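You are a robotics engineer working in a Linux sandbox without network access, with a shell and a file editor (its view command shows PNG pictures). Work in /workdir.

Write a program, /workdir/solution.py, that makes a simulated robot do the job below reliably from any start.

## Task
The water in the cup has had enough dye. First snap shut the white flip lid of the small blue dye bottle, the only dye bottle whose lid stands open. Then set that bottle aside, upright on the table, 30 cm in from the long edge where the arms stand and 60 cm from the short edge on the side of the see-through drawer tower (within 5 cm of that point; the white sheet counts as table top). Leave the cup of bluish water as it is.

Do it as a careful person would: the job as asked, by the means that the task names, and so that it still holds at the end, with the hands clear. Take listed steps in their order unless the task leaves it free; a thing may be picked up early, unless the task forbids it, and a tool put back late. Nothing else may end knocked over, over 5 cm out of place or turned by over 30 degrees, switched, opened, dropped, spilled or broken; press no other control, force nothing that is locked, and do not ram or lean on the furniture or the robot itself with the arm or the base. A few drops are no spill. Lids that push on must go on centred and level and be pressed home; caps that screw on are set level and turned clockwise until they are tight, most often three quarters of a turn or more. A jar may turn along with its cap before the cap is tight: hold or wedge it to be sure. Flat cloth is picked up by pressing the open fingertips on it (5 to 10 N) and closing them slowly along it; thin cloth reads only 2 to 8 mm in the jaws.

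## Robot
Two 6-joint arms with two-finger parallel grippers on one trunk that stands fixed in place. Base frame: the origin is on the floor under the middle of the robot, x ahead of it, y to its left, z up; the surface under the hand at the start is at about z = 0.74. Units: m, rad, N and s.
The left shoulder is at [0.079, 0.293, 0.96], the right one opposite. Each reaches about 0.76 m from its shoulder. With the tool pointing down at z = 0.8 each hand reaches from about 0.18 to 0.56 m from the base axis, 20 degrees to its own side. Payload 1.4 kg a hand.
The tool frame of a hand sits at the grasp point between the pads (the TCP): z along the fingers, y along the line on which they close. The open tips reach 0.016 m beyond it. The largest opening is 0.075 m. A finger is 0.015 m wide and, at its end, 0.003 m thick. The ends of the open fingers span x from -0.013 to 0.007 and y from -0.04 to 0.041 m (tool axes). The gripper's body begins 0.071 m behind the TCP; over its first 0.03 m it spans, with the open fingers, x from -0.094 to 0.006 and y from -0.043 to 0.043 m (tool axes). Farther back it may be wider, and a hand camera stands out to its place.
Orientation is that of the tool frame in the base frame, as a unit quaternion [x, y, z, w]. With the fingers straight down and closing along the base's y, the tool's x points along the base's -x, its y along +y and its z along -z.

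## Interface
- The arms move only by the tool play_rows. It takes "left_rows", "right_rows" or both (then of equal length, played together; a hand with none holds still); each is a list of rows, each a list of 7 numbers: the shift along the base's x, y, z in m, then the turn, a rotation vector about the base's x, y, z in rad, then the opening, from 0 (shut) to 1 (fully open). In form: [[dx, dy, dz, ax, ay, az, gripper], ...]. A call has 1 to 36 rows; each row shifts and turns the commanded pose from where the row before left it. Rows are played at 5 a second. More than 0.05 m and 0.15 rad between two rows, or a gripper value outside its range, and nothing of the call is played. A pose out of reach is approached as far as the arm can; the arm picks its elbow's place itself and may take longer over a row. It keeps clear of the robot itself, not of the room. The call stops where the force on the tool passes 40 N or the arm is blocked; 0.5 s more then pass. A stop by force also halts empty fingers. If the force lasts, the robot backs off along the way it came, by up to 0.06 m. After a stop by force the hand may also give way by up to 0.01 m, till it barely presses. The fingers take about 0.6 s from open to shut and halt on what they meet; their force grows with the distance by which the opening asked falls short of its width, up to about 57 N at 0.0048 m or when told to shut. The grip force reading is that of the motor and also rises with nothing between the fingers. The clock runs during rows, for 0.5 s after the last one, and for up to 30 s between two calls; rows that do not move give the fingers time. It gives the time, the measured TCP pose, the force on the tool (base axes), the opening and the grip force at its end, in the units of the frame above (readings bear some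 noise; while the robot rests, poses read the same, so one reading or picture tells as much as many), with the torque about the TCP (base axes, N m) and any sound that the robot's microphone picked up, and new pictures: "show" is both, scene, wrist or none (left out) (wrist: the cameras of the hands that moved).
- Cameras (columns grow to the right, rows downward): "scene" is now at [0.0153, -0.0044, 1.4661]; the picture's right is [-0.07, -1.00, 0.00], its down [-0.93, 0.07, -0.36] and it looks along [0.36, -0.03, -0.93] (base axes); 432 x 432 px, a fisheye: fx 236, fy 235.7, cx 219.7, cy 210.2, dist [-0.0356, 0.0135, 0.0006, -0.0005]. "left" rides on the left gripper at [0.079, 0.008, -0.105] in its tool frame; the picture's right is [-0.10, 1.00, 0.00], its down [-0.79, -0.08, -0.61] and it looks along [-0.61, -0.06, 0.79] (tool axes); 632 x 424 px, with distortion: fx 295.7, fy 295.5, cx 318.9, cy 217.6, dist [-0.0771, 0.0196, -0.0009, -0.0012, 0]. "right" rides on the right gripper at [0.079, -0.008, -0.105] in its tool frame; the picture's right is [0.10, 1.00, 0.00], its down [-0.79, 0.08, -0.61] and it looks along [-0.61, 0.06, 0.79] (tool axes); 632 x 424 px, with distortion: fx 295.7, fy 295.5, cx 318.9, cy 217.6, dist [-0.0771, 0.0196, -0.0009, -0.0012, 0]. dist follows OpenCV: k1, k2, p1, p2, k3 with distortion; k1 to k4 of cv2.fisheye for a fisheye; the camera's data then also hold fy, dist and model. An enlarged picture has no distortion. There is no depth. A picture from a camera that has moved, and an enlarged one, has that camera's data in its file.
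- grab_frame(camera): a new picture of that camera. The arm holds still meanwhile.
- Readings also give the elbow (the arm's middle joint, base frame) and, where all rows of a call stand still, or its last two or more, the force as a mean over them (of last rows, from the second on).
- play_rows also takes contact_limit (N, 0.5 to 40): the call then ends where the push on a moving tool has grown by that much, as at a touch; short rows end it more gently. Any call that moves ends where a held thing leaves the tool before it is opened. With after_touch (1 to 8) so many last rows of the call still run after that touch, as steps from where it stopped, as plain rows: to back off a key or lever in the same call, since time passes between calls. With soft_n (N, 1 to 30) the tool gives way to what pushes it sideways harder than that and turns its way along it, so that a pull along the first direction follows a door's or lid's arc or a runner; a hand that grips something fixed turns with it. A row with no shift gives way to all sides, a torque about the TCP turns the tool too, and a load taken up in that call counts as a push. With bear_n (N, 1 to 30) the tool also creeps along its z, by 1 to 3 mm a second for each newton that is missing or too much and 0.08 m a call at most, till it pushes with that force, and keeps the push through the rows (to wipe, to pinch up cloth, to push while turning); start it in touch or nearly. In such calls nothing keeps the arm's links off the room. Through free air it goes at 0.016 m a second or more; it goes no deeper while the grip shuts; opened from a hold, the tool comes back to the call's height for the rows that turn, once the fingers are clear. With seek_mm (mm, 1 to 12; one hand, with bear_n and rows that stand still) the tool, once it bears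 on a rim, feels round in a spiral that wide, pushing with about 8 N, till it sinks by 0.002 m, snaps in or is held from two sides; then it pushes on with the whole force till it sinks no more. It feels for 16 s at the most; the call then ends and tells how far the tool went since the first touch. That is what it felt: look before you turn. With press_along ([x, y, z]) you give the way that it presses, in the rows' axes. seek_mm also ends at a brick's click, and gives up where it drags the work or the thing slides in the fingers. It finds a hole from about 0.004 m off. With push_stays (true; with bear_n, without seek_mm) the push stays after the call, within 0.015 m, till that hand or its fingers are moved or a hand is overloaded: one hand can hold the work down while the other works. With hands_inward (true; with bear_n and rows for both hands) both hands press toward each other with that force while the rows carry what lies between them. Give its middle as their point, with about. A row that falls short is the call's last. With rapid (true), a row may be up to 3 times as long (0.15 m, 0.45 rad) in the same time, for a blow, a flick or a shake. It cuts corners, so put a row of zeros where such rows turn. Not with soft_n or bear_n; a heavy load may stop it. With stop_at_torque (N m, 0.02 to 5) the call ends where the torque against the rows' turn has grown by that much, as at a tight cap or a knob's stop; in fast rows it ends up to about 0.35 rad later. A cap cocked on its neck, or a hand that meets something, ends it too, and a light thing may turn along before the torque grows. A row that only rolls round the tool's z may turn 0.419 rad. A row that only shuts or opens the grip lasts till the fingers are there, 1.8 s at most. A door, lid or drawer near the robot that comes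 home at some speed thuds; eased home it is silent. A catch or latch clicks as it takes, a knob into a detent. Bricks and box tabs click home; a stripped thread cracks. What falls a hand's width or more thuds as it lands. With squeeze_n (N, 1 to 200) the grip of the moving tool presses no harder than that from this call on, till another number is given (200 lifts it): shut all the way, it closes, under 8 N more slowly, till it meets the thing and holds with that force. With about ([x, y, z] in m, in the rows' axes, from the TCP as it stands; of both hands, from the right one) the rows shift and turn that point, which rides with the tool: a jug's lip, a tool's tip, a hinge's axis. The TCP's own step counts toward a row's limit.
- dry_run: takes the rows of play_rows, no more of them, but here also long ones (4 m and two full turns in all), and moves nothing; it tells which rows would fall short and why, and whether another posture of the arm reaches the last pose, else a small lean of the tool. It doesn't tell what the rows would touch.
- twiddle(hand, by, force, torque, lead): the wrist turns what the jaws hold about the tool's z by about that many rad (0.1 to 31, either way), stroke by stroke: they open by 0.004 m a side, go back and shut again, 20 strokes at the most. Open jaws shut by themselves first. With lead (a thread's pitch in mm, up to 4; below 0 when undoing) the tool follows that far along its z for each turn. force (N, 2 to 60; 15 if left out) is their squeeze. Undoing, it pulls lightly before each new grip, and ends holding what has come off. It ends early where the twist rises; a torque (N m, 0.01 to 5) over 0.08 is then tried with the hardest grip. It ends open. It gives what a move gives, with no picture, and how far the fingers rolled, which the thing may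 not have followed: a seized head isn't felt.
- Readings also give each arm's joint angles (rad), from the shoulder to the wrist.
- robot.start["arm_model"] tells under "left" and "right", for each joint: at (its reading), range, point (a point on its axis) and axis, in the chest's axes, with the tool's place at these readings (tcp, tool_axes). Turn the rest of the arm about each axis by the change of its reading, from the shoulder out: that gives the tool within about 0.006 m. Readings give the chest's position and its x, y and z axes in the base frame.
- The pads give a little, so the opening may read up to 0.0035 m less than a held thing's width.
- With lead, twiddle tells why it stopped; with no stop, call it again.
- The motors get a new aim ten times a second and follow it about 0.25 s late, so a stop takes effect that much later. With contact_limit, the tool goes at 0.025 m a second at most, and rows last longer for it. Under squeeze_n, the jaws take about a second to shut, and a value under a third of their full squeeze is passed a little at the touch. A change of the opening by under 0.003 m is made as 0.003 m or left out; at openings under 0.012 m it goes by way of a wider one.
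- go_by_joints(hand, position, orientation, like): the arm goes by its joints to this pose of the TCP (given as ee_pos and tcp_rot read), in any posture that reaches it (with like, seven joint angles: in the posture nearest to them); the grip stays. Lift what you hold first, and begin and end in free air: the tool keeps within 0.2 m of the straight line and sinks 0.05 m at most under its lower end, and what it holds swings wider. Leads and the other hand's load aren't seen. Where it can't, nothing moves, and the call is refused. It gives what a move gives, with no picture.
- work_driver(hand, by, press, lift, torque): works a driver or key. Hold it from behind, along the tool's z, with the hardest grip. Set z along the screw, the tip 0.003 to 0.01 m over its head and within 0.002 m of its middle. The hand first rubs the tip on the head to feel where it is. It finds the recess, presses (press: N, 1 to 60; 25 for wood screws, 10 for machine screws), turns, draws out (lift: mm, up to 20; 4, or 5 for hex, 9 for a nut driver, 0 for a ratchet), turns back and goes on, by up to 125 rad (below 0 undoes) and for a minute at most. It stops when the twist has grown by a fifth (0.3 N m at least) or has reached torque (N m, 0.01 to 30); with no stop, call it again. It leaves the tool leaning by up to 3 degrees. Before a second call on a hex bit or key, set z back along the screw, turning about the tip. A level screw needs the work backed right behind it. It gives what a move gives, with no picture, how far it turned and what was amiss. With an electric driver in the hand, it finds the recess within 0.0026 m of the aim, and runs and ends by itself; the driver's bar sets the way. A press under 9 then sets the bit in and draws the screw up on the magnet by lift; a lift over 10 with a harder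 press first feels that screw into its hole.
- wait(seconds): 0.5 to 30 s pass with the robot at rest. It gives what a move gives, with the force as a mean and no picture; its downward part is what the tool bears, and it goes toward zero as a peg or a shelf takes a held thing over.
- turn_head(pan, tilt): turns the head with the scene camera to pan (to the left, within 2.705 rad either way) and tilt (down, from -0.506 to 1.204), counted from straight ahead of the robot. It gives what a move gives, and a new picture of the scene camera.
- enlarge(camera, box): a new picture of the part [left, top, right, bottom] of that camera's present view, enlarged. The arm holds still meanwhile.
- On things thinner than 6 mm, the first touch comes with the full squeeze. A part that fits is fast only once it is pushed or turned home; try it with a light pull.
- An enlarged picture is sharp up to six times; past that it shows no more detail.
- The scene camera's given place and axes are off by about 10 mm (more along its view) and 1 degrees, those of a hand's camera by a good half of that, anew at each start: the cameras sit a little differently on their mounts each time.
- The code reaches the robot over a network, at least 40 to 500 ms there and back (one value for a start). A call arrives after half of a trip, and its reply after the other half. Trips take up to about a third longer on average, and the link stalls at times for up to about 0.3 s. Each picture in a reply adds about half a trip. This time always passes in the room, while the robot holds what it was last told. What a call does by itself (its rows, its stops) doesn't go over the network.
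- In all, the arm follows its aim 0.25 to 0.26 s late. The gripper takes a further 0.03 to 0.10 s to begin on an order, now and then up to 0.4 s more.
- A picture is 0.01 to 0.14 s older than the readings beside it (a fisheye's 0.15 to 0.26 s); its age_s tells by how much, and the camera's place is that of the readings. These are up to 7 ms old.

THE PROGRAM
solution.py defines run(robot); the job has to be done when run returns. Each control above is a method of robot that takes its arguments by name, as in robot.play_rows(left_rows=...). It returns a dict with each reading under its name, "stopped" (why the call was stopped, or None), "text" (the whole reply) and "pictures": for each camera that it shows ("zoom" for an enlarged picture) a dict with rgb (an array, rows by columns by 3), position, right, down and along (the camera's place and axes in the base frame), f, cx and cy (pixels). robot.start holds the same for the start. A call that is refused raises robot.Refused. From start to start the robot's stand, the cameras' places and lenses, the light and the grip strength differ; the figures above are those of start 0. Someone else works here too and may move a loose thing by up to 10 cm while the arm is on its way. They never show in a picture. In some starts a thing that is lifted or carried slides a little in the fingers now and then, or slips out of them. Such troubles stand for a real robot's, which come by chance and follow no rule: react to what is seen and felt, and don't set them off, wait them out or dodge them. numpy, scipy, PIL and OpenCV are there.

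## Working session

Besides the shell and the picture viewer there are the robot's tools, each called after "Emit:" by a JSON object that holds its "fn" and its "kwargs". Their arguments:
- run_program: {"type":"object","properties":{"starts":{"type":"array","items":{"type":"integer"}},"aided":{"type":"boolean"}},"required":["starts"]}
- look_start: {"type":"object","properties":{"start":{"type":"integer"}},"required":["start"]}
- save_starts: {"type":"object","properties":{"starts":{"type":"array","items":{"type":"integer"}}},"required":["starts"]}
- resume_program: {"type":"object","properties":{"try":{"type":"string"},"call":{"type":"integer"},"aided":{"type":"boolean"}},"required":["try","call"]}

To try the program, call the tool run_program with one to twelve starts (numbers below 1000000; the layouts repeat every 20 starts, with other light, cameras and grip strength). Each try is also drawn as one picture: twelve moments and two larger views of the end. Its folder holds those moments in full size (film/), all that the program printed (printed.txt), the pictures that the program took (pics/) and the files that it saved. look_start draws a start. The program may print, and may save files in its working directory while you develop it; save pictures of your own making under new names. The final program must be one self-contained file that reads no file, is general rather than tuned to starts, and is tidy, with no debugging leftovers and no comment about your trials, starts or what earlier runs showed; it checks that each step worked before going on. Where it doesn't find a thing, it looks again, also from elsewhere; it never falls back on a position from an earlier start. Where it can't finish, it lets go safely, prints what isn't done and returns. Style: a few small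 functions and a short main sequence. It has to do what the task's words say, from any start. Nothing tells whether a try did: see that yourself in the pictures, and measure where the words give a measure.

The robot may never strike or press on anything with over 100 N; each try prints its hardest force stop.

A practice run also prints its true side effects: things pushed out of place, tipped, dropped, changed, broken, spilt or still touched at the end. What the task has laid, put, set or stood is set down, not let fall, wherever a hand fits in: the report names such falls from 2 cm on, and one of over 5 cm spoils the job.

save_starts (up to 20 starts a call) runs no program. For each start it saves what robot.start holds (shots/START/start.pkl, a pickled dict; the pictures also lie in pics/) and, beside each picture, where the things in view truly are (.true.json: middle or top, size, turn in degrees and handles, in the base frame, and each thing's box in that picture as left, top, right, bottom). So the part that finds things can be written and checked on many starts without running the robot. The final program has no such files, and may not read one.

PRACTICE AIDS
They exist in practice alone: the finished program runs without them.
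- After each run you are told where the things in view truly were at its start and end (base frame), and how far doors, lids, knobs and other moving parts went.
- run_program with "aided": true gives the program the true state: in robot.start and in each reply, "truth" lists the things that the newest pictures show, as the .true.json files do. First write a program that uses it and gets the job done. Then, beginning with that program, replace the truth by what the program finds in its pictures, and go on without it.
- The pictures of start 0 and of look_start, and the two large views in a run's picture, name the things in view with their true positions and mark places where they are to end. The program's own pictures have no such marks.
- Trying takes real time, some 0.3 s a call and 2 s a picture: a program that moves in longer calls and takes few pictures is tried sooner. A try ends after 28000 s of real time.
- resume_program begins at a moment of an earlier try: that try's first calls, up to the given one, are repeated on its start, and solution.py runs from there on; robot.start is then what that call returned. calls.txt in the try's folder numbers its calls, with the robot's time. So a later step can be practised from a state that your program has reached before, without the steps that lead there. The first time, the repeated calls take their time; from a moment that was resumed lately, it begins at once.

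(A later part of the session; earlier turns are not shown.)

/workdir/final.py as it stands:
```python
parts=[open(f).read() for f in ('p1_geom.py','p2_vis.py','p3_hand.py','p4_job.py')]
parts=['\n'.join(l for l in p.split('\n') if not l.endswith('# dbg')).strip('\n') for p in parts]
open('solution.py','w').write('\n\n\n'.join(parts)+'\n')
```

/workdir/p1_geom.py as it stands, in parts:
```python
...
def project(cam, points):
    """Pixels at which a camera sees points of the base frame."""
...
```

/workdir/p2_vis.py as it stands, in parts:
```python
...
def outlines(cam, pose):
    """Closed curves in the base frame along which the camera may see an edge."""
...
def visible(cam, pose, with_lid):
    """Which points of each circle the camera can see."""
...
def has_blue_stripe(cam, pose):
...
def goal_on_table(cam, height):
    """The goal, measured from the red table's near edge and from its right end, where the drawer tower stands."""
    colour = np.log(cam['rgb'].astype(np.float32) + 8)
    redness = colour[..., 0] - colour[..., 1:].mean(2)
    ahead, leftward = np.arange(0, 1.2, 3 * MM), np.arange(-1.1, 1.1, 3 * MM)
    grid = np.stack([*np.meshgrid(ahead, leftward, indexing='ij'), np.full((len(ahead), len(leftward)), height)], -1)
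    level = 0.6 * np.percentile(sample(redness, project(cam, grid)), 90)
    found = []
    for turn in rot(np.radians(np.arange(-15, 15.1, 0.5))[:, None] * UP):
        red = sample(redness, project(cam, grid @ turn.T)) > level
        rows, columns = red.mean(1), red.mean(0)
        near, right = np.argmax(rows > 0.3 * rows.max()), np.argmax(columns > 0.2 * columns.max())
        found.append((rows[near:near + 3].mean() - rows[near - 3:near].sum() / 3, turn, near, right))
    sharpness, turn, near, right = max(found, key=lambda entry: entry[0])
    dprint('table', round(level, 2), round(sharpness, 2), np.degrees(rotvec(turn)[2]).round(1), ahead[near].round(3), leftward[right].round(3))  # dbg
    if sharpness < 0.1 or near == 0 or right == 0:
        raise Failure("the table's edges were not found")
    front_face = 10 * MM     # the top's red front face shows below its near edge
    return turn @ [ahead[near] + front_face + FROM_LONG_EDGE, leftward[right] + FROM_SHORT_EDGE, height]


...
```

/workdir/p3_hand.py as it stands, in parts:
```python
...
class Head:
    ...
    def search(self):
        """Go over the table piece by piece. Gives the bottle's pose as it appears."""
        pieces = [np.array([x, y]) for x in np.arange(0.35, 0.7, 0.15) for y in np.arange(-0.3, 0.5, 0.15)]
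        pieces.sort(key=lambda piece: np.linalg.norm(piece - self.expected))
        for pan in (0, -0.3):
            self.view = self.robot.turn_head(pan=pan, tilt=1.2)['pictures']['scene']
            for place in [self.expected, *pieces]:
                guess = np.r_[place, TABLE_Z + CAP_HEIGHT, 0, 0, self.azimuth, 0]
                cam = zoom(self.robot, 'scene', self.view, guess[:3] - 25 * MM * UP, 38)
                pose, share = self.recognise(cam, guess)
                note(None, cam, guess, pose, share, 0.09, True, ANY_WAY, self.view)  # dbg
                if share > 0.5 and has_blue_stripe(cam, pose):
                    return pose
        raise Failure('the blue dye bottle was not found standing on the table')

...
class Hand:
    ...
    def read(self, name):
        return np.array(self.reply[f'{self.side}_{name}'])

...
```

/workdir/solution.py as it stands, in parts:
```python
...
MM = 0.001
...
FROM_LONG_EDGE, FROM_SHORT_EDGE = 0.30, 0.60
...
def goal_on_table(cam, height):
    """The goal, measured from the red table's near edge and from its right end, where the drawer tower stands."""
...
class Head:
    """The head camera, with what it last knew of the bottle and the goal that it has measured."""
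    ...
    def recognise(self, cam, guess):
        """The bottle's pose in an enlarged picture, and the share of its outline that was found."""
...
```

View /workdir/runs/026_start38/film.png

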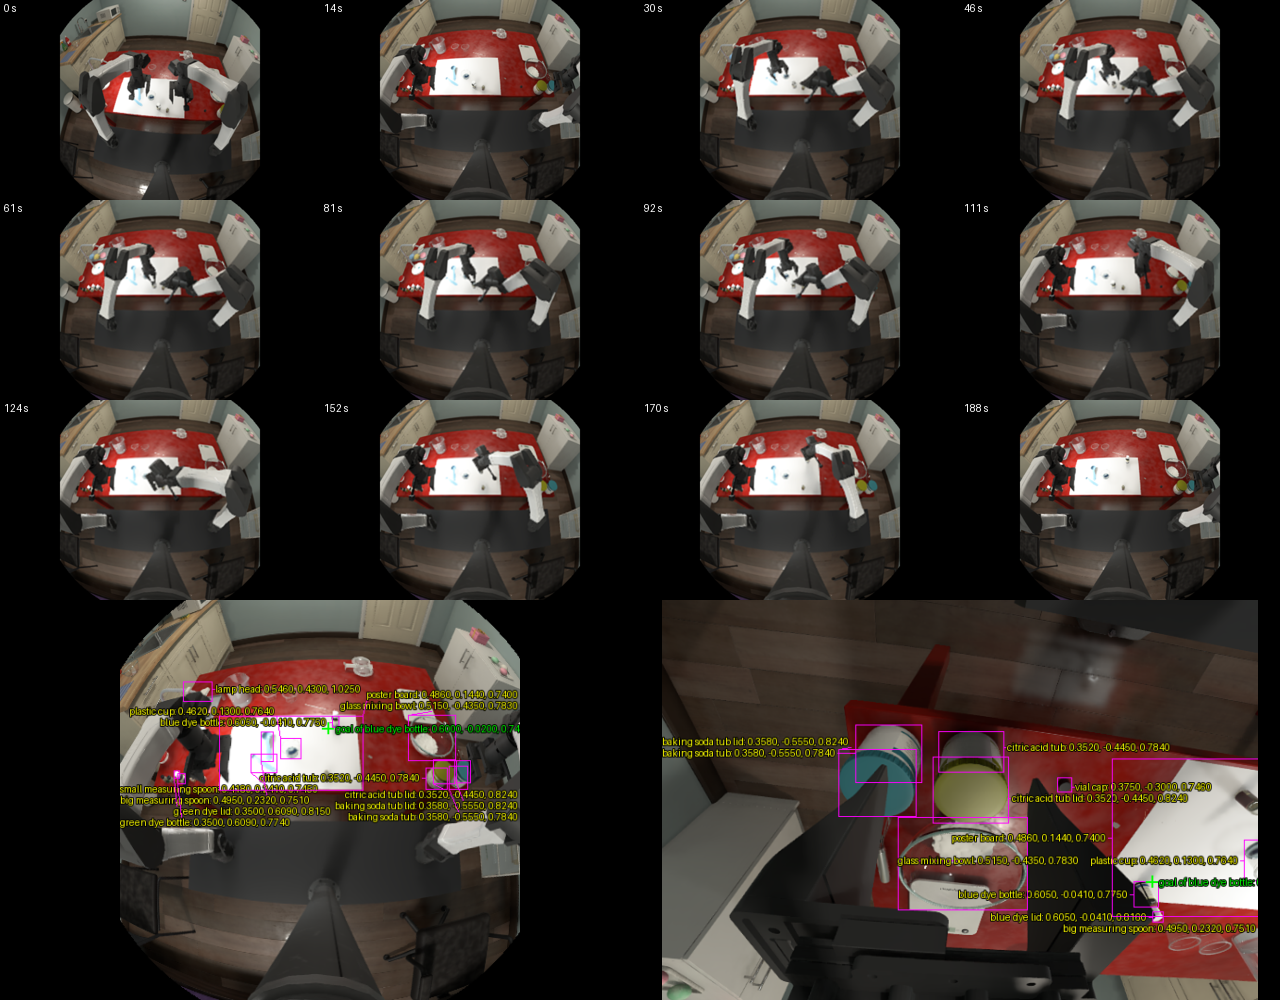

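```bash
cd /workdir && cat runs/026_start38/pics/013_zoom.json; echo; cat > t24.py <<'E'
import glob,json,sys,numpy as np,cv2,pickle,os
from multiprocessing import Pool
sys.dont_write_bytecode=True
import solution as S
np.set_printoptions(precision=1,suppress=True,linewidth=200)
def load(p):
    c={k:(np.array(v) if isinstance(v,list) else v) for k,v in json.load(open(p[:-4]+'.json')).items()}
    c['rgb']=cv2.imread(p)[...,::-1].copy()
    c['grey']=cv2.GaussianBlur(np.log(c['rgb'][..., :2].mean(2).astype(np.float32) + 25), (0, 0), 0.8)
    return c
def truth(s):
    k=s%20
    b=(0.322,0.06) if k in(0,3) else (0.322,0.01) if k in(1,4,6) else (0.372,0.06)
    return np.array(b),np.array(b)+[0.228,-0.08]
def job(d):
    s=int(d.split('start')[1]);P=sorted(glob.glob(d+'/pics/*.png'))
    pairs=[(P[i],P[i+1]) for i in range(len(P)-1) if P[i].endswith('scene.png') and P[i+1].endswith('zoom.png') and '000_' not in P[i]]
    h=S.Head(None);b,g=truth(s);out=[]
    for n,(v,z) in enumerate(pairs):
        view,cam=load(v),load(z)
        guess=np.r_[(h.expected if n<2 else g),S.TABLE_Z+S.CAP_HEIGHT,0,0,h.azimuth,0]
        h.lid_is_shut=n>0
        pose,share=h.recognise(cam,guess);h.azimuth=pose[5]
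        out.append((v,pose,share))
    return d,s,out
if __name__=='__main__':
    R=Pool(6).map(job,sorted(glob.glob('runs/020_*')+glob.glob('runs/026_*')))
    pickle.dump(R,open('t24.pkl','wb'))
    for d,s,out in R:
        b,g=truth(s);view=load(out[0][0]);row=[]
        for hz in [out[0][1][2],0.8114,np.mean([o[1][2] for o in out[:2]])]:
            goal=S.goal_on_table(view,hz-S.CAP_HEIGHT);p=out[0][1][:3];si=p-view['position'];e=p+si*(hz-p[2])/si[2]
            row.append(((goal-e)[:2]-(g-b))*1000)
        print(s,'z',[round(o[1][2]*1000) for o in out],'err first/nominal/mean2',*row)
E
nproc; time python3 t24.py
```

```text
{"position": [0.0153, -0.0, 1.4661], "right": [-0.0015, -1.0, 0.0], "down": [-0.9321, 0.0014, -0.3623], "along": [0.3623, -0.0005, -0.9321], "f": 1286.6, "cx": 219.8, "cy": 382.4, "age_s": 0.172}
2
20 z [788, 790, 798] err first/nominal/mean2 [  2.8 -13. ] [ 7.7 10.4] [  3.3 -12.8]
21 z [798, 791, 804] err first/nominal/mean2 [3.6 4.1] [ 6.6 16.4] [5. 1.]
22 z [805, 795, 810] err first/nominal/mean2 [ 1.4 -3.3] [1.9 0.4] [-1.5 -9.8]
23 z [811, 807, 811] err first/nominal/mean2 [ 5.8 -3.9] [ 5.8 -3.9] [ 4.7 -7.1]
24 z [798, 786, 813] err first/nominal/mean2 [  3.1 -10.1] [7.3 0.8] [  4.2 -17.1]
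25 z [802, 808, 804] err first/nominal/mean2 [-1.4 -6.6] [0.6 0.2] [ 0.  -6.3]
26 z [792, 782, 802] err first/nominal/mean2 [ 3.8 -6.3] [6.9 8.8] [  1.3 -12.3]
27 z [803, 796, 807] err first/nominal/mean2 [  0.1 -17. ] [  1.7 -10.3] [ -1.8 -20.3]
28 z [780, 782, 790] err first/nominal/mean2 [ -1.5 -11.1] [ 3.2 18.4] [ -1.  -11.1]
29 z [794, 786, 787] err first/nominal/mean2 [-0.3  4.5] [ 2.7 18. ] [-2.4  1.1]
30 z [817, 808, 823] err first/nominal/mean2 [-2.3 -9.4] [ -2.4 -13. ] [ -1.9 -12.9]
31 z [803, 804, 803] err first/nominal/mean2 [-1.4 -1. ] [-0.1  5.9] [-1.1 -0.9]
32 z [795, 785, 802] err first/nominal/mean2 [ -1.1 -16.8] [ 2.1 -0.5] [ -0.8 -20.2]
33 z [791, 794, 789] err first/nominal/mean2 [  2.5 -16.7] [4.7 3. ] [  0.1 -12.8]
34 z [805, 799, 811] err first/nominal/mean2 [  0.1 -14.3] [ 0.8 -7.8] [ -1.5 -14.6]
35 z [813, 806, 816] err first/nominal/mean2 [0.8 9.7] [0.2 6.6] [-1.   6.3]
36 z [787, 794, 792] err first/nominal/mean2 [-3.6 -4.2] [ 1.  19.1] [-1.7 -0.9]
37 z [808, 806, 805] err first/nominal/mean2 [  1.5 -12.7] [ 0.5 -6.4] [  0.9 -12.8]
38 z [799, 798, 811] err first/nominal/mean2 [ -0.  -21.6] [  1.  -11.5] [ -0.3 -21.6]
40 z [663, 785, 794] err first/nominal/mean2 [ 26.7 -27.4] [38.9 95.9] [30.2 23.7]
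41 z [805, 804, 817] err first/nominal/mean2 [  2.7 -14.3] [ 2.7 -8.2] [  2.5 -14.3]
43 z [796, 795, 802] err first/nominal/mean2 [3.1 2.5] [ 4.3 16.1] [2.8 2.4]
44 z [810, 801, 823] err first/nominal/mean2 [  3.5 -16. ] [  4.2 -16. ] [  4.2 -22. ]
46 z [799, 788, 810] err first/nominal/mean2 [  4.6 -18.4] [ 4.6 -6.3] [  1.7 -24.4]
real	3m33.171s
user	4m39.399s
sys	0m19.347s
```

```bash
cd /workdir && sed -n 1,22p runs/026_start40/calls.txt | tr '\n' ';'; ls runs/026_start40/pics/*.png | head -16 | xargs -n1 basename | tr '\n' ' '; cat > t25.py <<'E'
from t24 import *
d='runs/026_start40';P=sorted(glob.glob(d+'/pics/*.png'))
i=[k for k,p in enumerate(P) if p.endswith('scene.png') and '000_' not in p][0]
view=load(P[i]);h=S.Head(None)
pieces=[np.array([x, y]) for x in np.arange(0.35, 0.7, 0.15) for y in np.arange(-0.3, 0.5, 0.15)]
pieces.sort(key=lambda piece: np.linalg.norm(piece - h.expected))
ims=[]
for place,z in zip([h.expected,*pieces],P[i+1:]):
    if not z.endswith('zoom.png'):break
    cam=load(z);guess=np.r_[place,0.8114,0,0,h.azimuth,0]
    pose,share=h.recognise(cam,guess);print(z,place*1000,pose[:3]*1000,np.degrees(pose[3:]),round(share,2),S.has_blue_stripe(cam,pose))
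    im=cv2.resize(cam['rgb'],None,fx=1.5,fy=1.5);vis=S.visible(cam,pose,True);pts=S.outlines(cam,pose)
    for k in vis:
        for u,v in S.project(cam,pts[k])[vis[k]][::2]: cv2.circle(im,(int(u*1.5),int(v*1.5)),1,(255,0,0),-1)
    ims.append(im)
cv2.imwrite('view/a.png',np.hstack(ims)[...,::-1])
b,g=truth(40)
goal=S.goal_on_table(view,pose[2]-S.CAP_HEIGHT);print(((goal-pose[:3])[:2]-(g-b))*1000)
E
python3 t25.py
```

```text
1 2.2 s play_rows;2 2.4 s grab_frame;3 2.6 s enlarge;4 4.7 s play_rows;5 4.8 s grab_frame;6 5.0 s enlarge;7 6.8 s play_rows;8 8.3 s play_rows;9 11.9 s play_rows;10 13.4 s turn_head;11 13.7 s enlarge;12 17.3 s enlarge;13 21.1 s enlarge;14 24.8 s enlarge;15 34.1 s play_rows;16 36.9 s play_rows;17 39.4 s play_rows;18 39.6 s grab_frame;19 39.8 s enlarge;20 45.3 s play_rows;21 46.6 s play_rows;22 47.9 s play_rows;000_left.png 000_right.png 000_scene.png 002_left.png 003_zoom.png 005_right.png 006_zoom.png 012_scene.png 013_zoom.png 014_zoom.png 015_zoom.png 017_zoom.png 023_left.png 024_zoom.png 030_left.png 031_zoom.png runs/026_start40/pics/013_zoom.png [380.   0.] [344.   29.6 662.5] [  0.5  -0.1 188.   26.3] 0.52 False
runs/026_start40/pics/014_zoom.png [350.   0.] [292.7  85.5 835.8] [ -2.4  -3.  210.    0. ] 0.37 False
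runs/026_start40/pics/015_zoom.png [500.   0.] [537.7 -78.5 802.6] [ -3.4  -2.8 168.1  35.7] 0.17 False
runs/026_start40/pics/017_zoom.png [350. 150.] [322.   91.8 798.9] [  1.3  -0.  208.6 151.8] 0.62 True
[ 3.  16.2]
```

View /workdir/view/a.png

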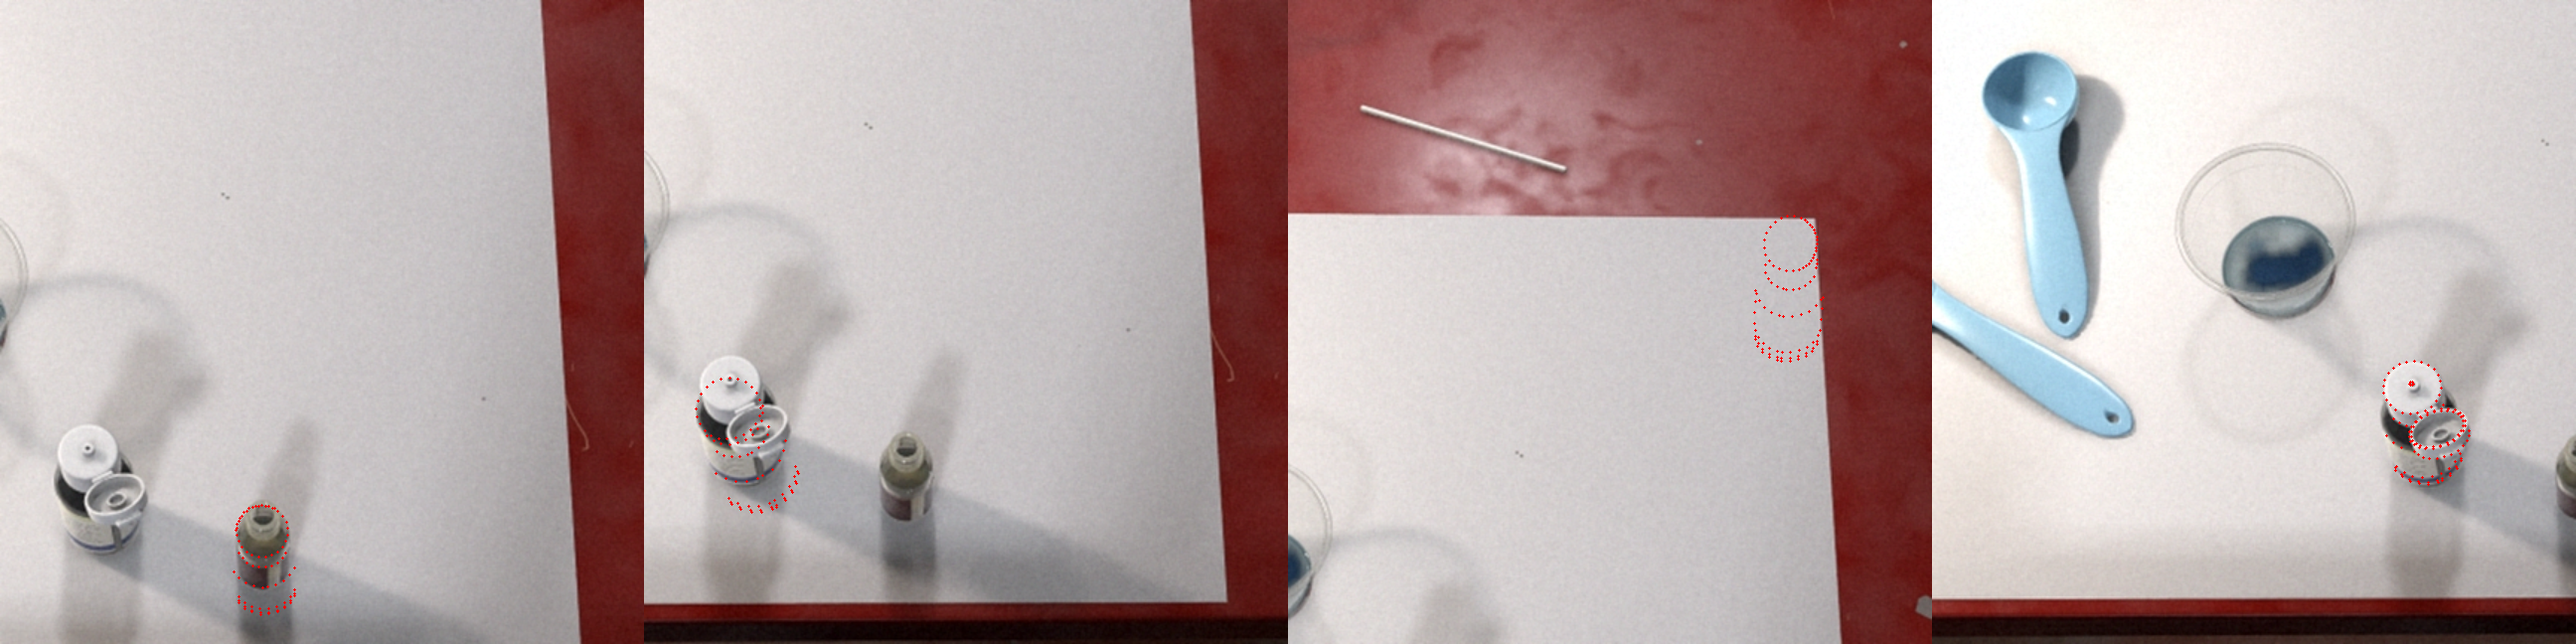

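```bash
cd /workdir && cat runs/0{18,19,20,21,22,24,25}_*/dbg.txt | grep -B1 '^blueness' | grep scene | python3 -c "
import sys,re,numpy as np
a=np.array([[float(re.search(r'at \[(.*?)\]',l)[1].split()[2]),float(l.split()[-1])] for l in sys.stdin])
print(len(a),np.sort(a[:,0])[:8],np.sort(a[:,0])[-8:]);print(np.sort(a[:,1])[:12])"
python3 - <<'E'
s=open('/workdir/p3_hand.py').read()
old="""                if share > 0.5 and has_blue_stripe(cam, pose):
"""
new="""                if share > 0.5 and abs(pose[2] - guess[2]) < 70 * MM and has_blue_stripe(cam, pose):
"""
assert old in s
open('/workdir/p3_hand.py','w').write(s.replace(old,new))
s=open('/workdir/p2_vis.py').read()
old="""    front_face = 10 * MM     # the top's red front face shows below its near edge
    return turn @ [ahead[near] + front_face + FROM_LONG_EDGE, leftward[right] + FROM_SHORT_EDGE, height]
"""
new="""    front_face, blur = 10 * MM, 6 * MM    # by so much the red shows beyond the top's near edge and its end
    return turn @ [ahead[near] + front_face + FROM_LONG_EDGE, leftward[right] + blur + FROM_SHORT_EDGE, height]
"""
assert old in s
open('/workdir/p2_vis.py','w').write(s.replace(old,new))
E
python3 final.py; awk 'length>120{print FILENAME": "FNR": "length}' solution.py; python3 -B -c "import solution"; cp solution.py old/solution_final2.py; diff old/solution_final1.py solution.py
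```

```text
181 [761. 767. 772. 774. 775. 776. 776. 776.] [825. 827. 827. 828. 831. 833. 833. 836.]
[0.56 0.59 0.6  0.61 0.61 0.61 0.62 0.62 0.62 0.62 0.62 0.62]
289,290c289,290
<     front_face = 10 * MM     # the top's red front face shows below its near edge
<     return turn @ [ahead[near] + front_face + FROM_LONG_EDGE, leftward[right] + FROM_SHORT_EDGE, height]
---
>     front_face, blur = 10 * MM, 6 * MM    # by so much the red shows beyond the top's near edge and its end
>     return turn @ [ahead[near] + front_face + FROM_LONG_EDGE, leftward[right] + blur + FROM_SHORT_EDGE, height]
349c349
<                 if share > 0.5 and has_blue_stripe(cam, pose):
---
>                 if share > 0.5 and abs(pose[2] - guess[2]) < 70 * MM and has_blue_stripe(cam, pose):
```

```bash
cd /workdir && sed -i 's/abs(pose\[2\] - guess\[2\]) < 70 \* MM/abs(pose[2] - guess[2]) < 90 * MM/' p3_hand.py && python3 final.py && python3 -B -c "import solution" && cp solution.py old/solution_final2.py && grep -n "90 \* MM" solution.py
```

```text
349:                if share > 0.5 and abs(pose[2] - guess[2]) < 90 * MM and has_blue_stripe(cam, pose):
```

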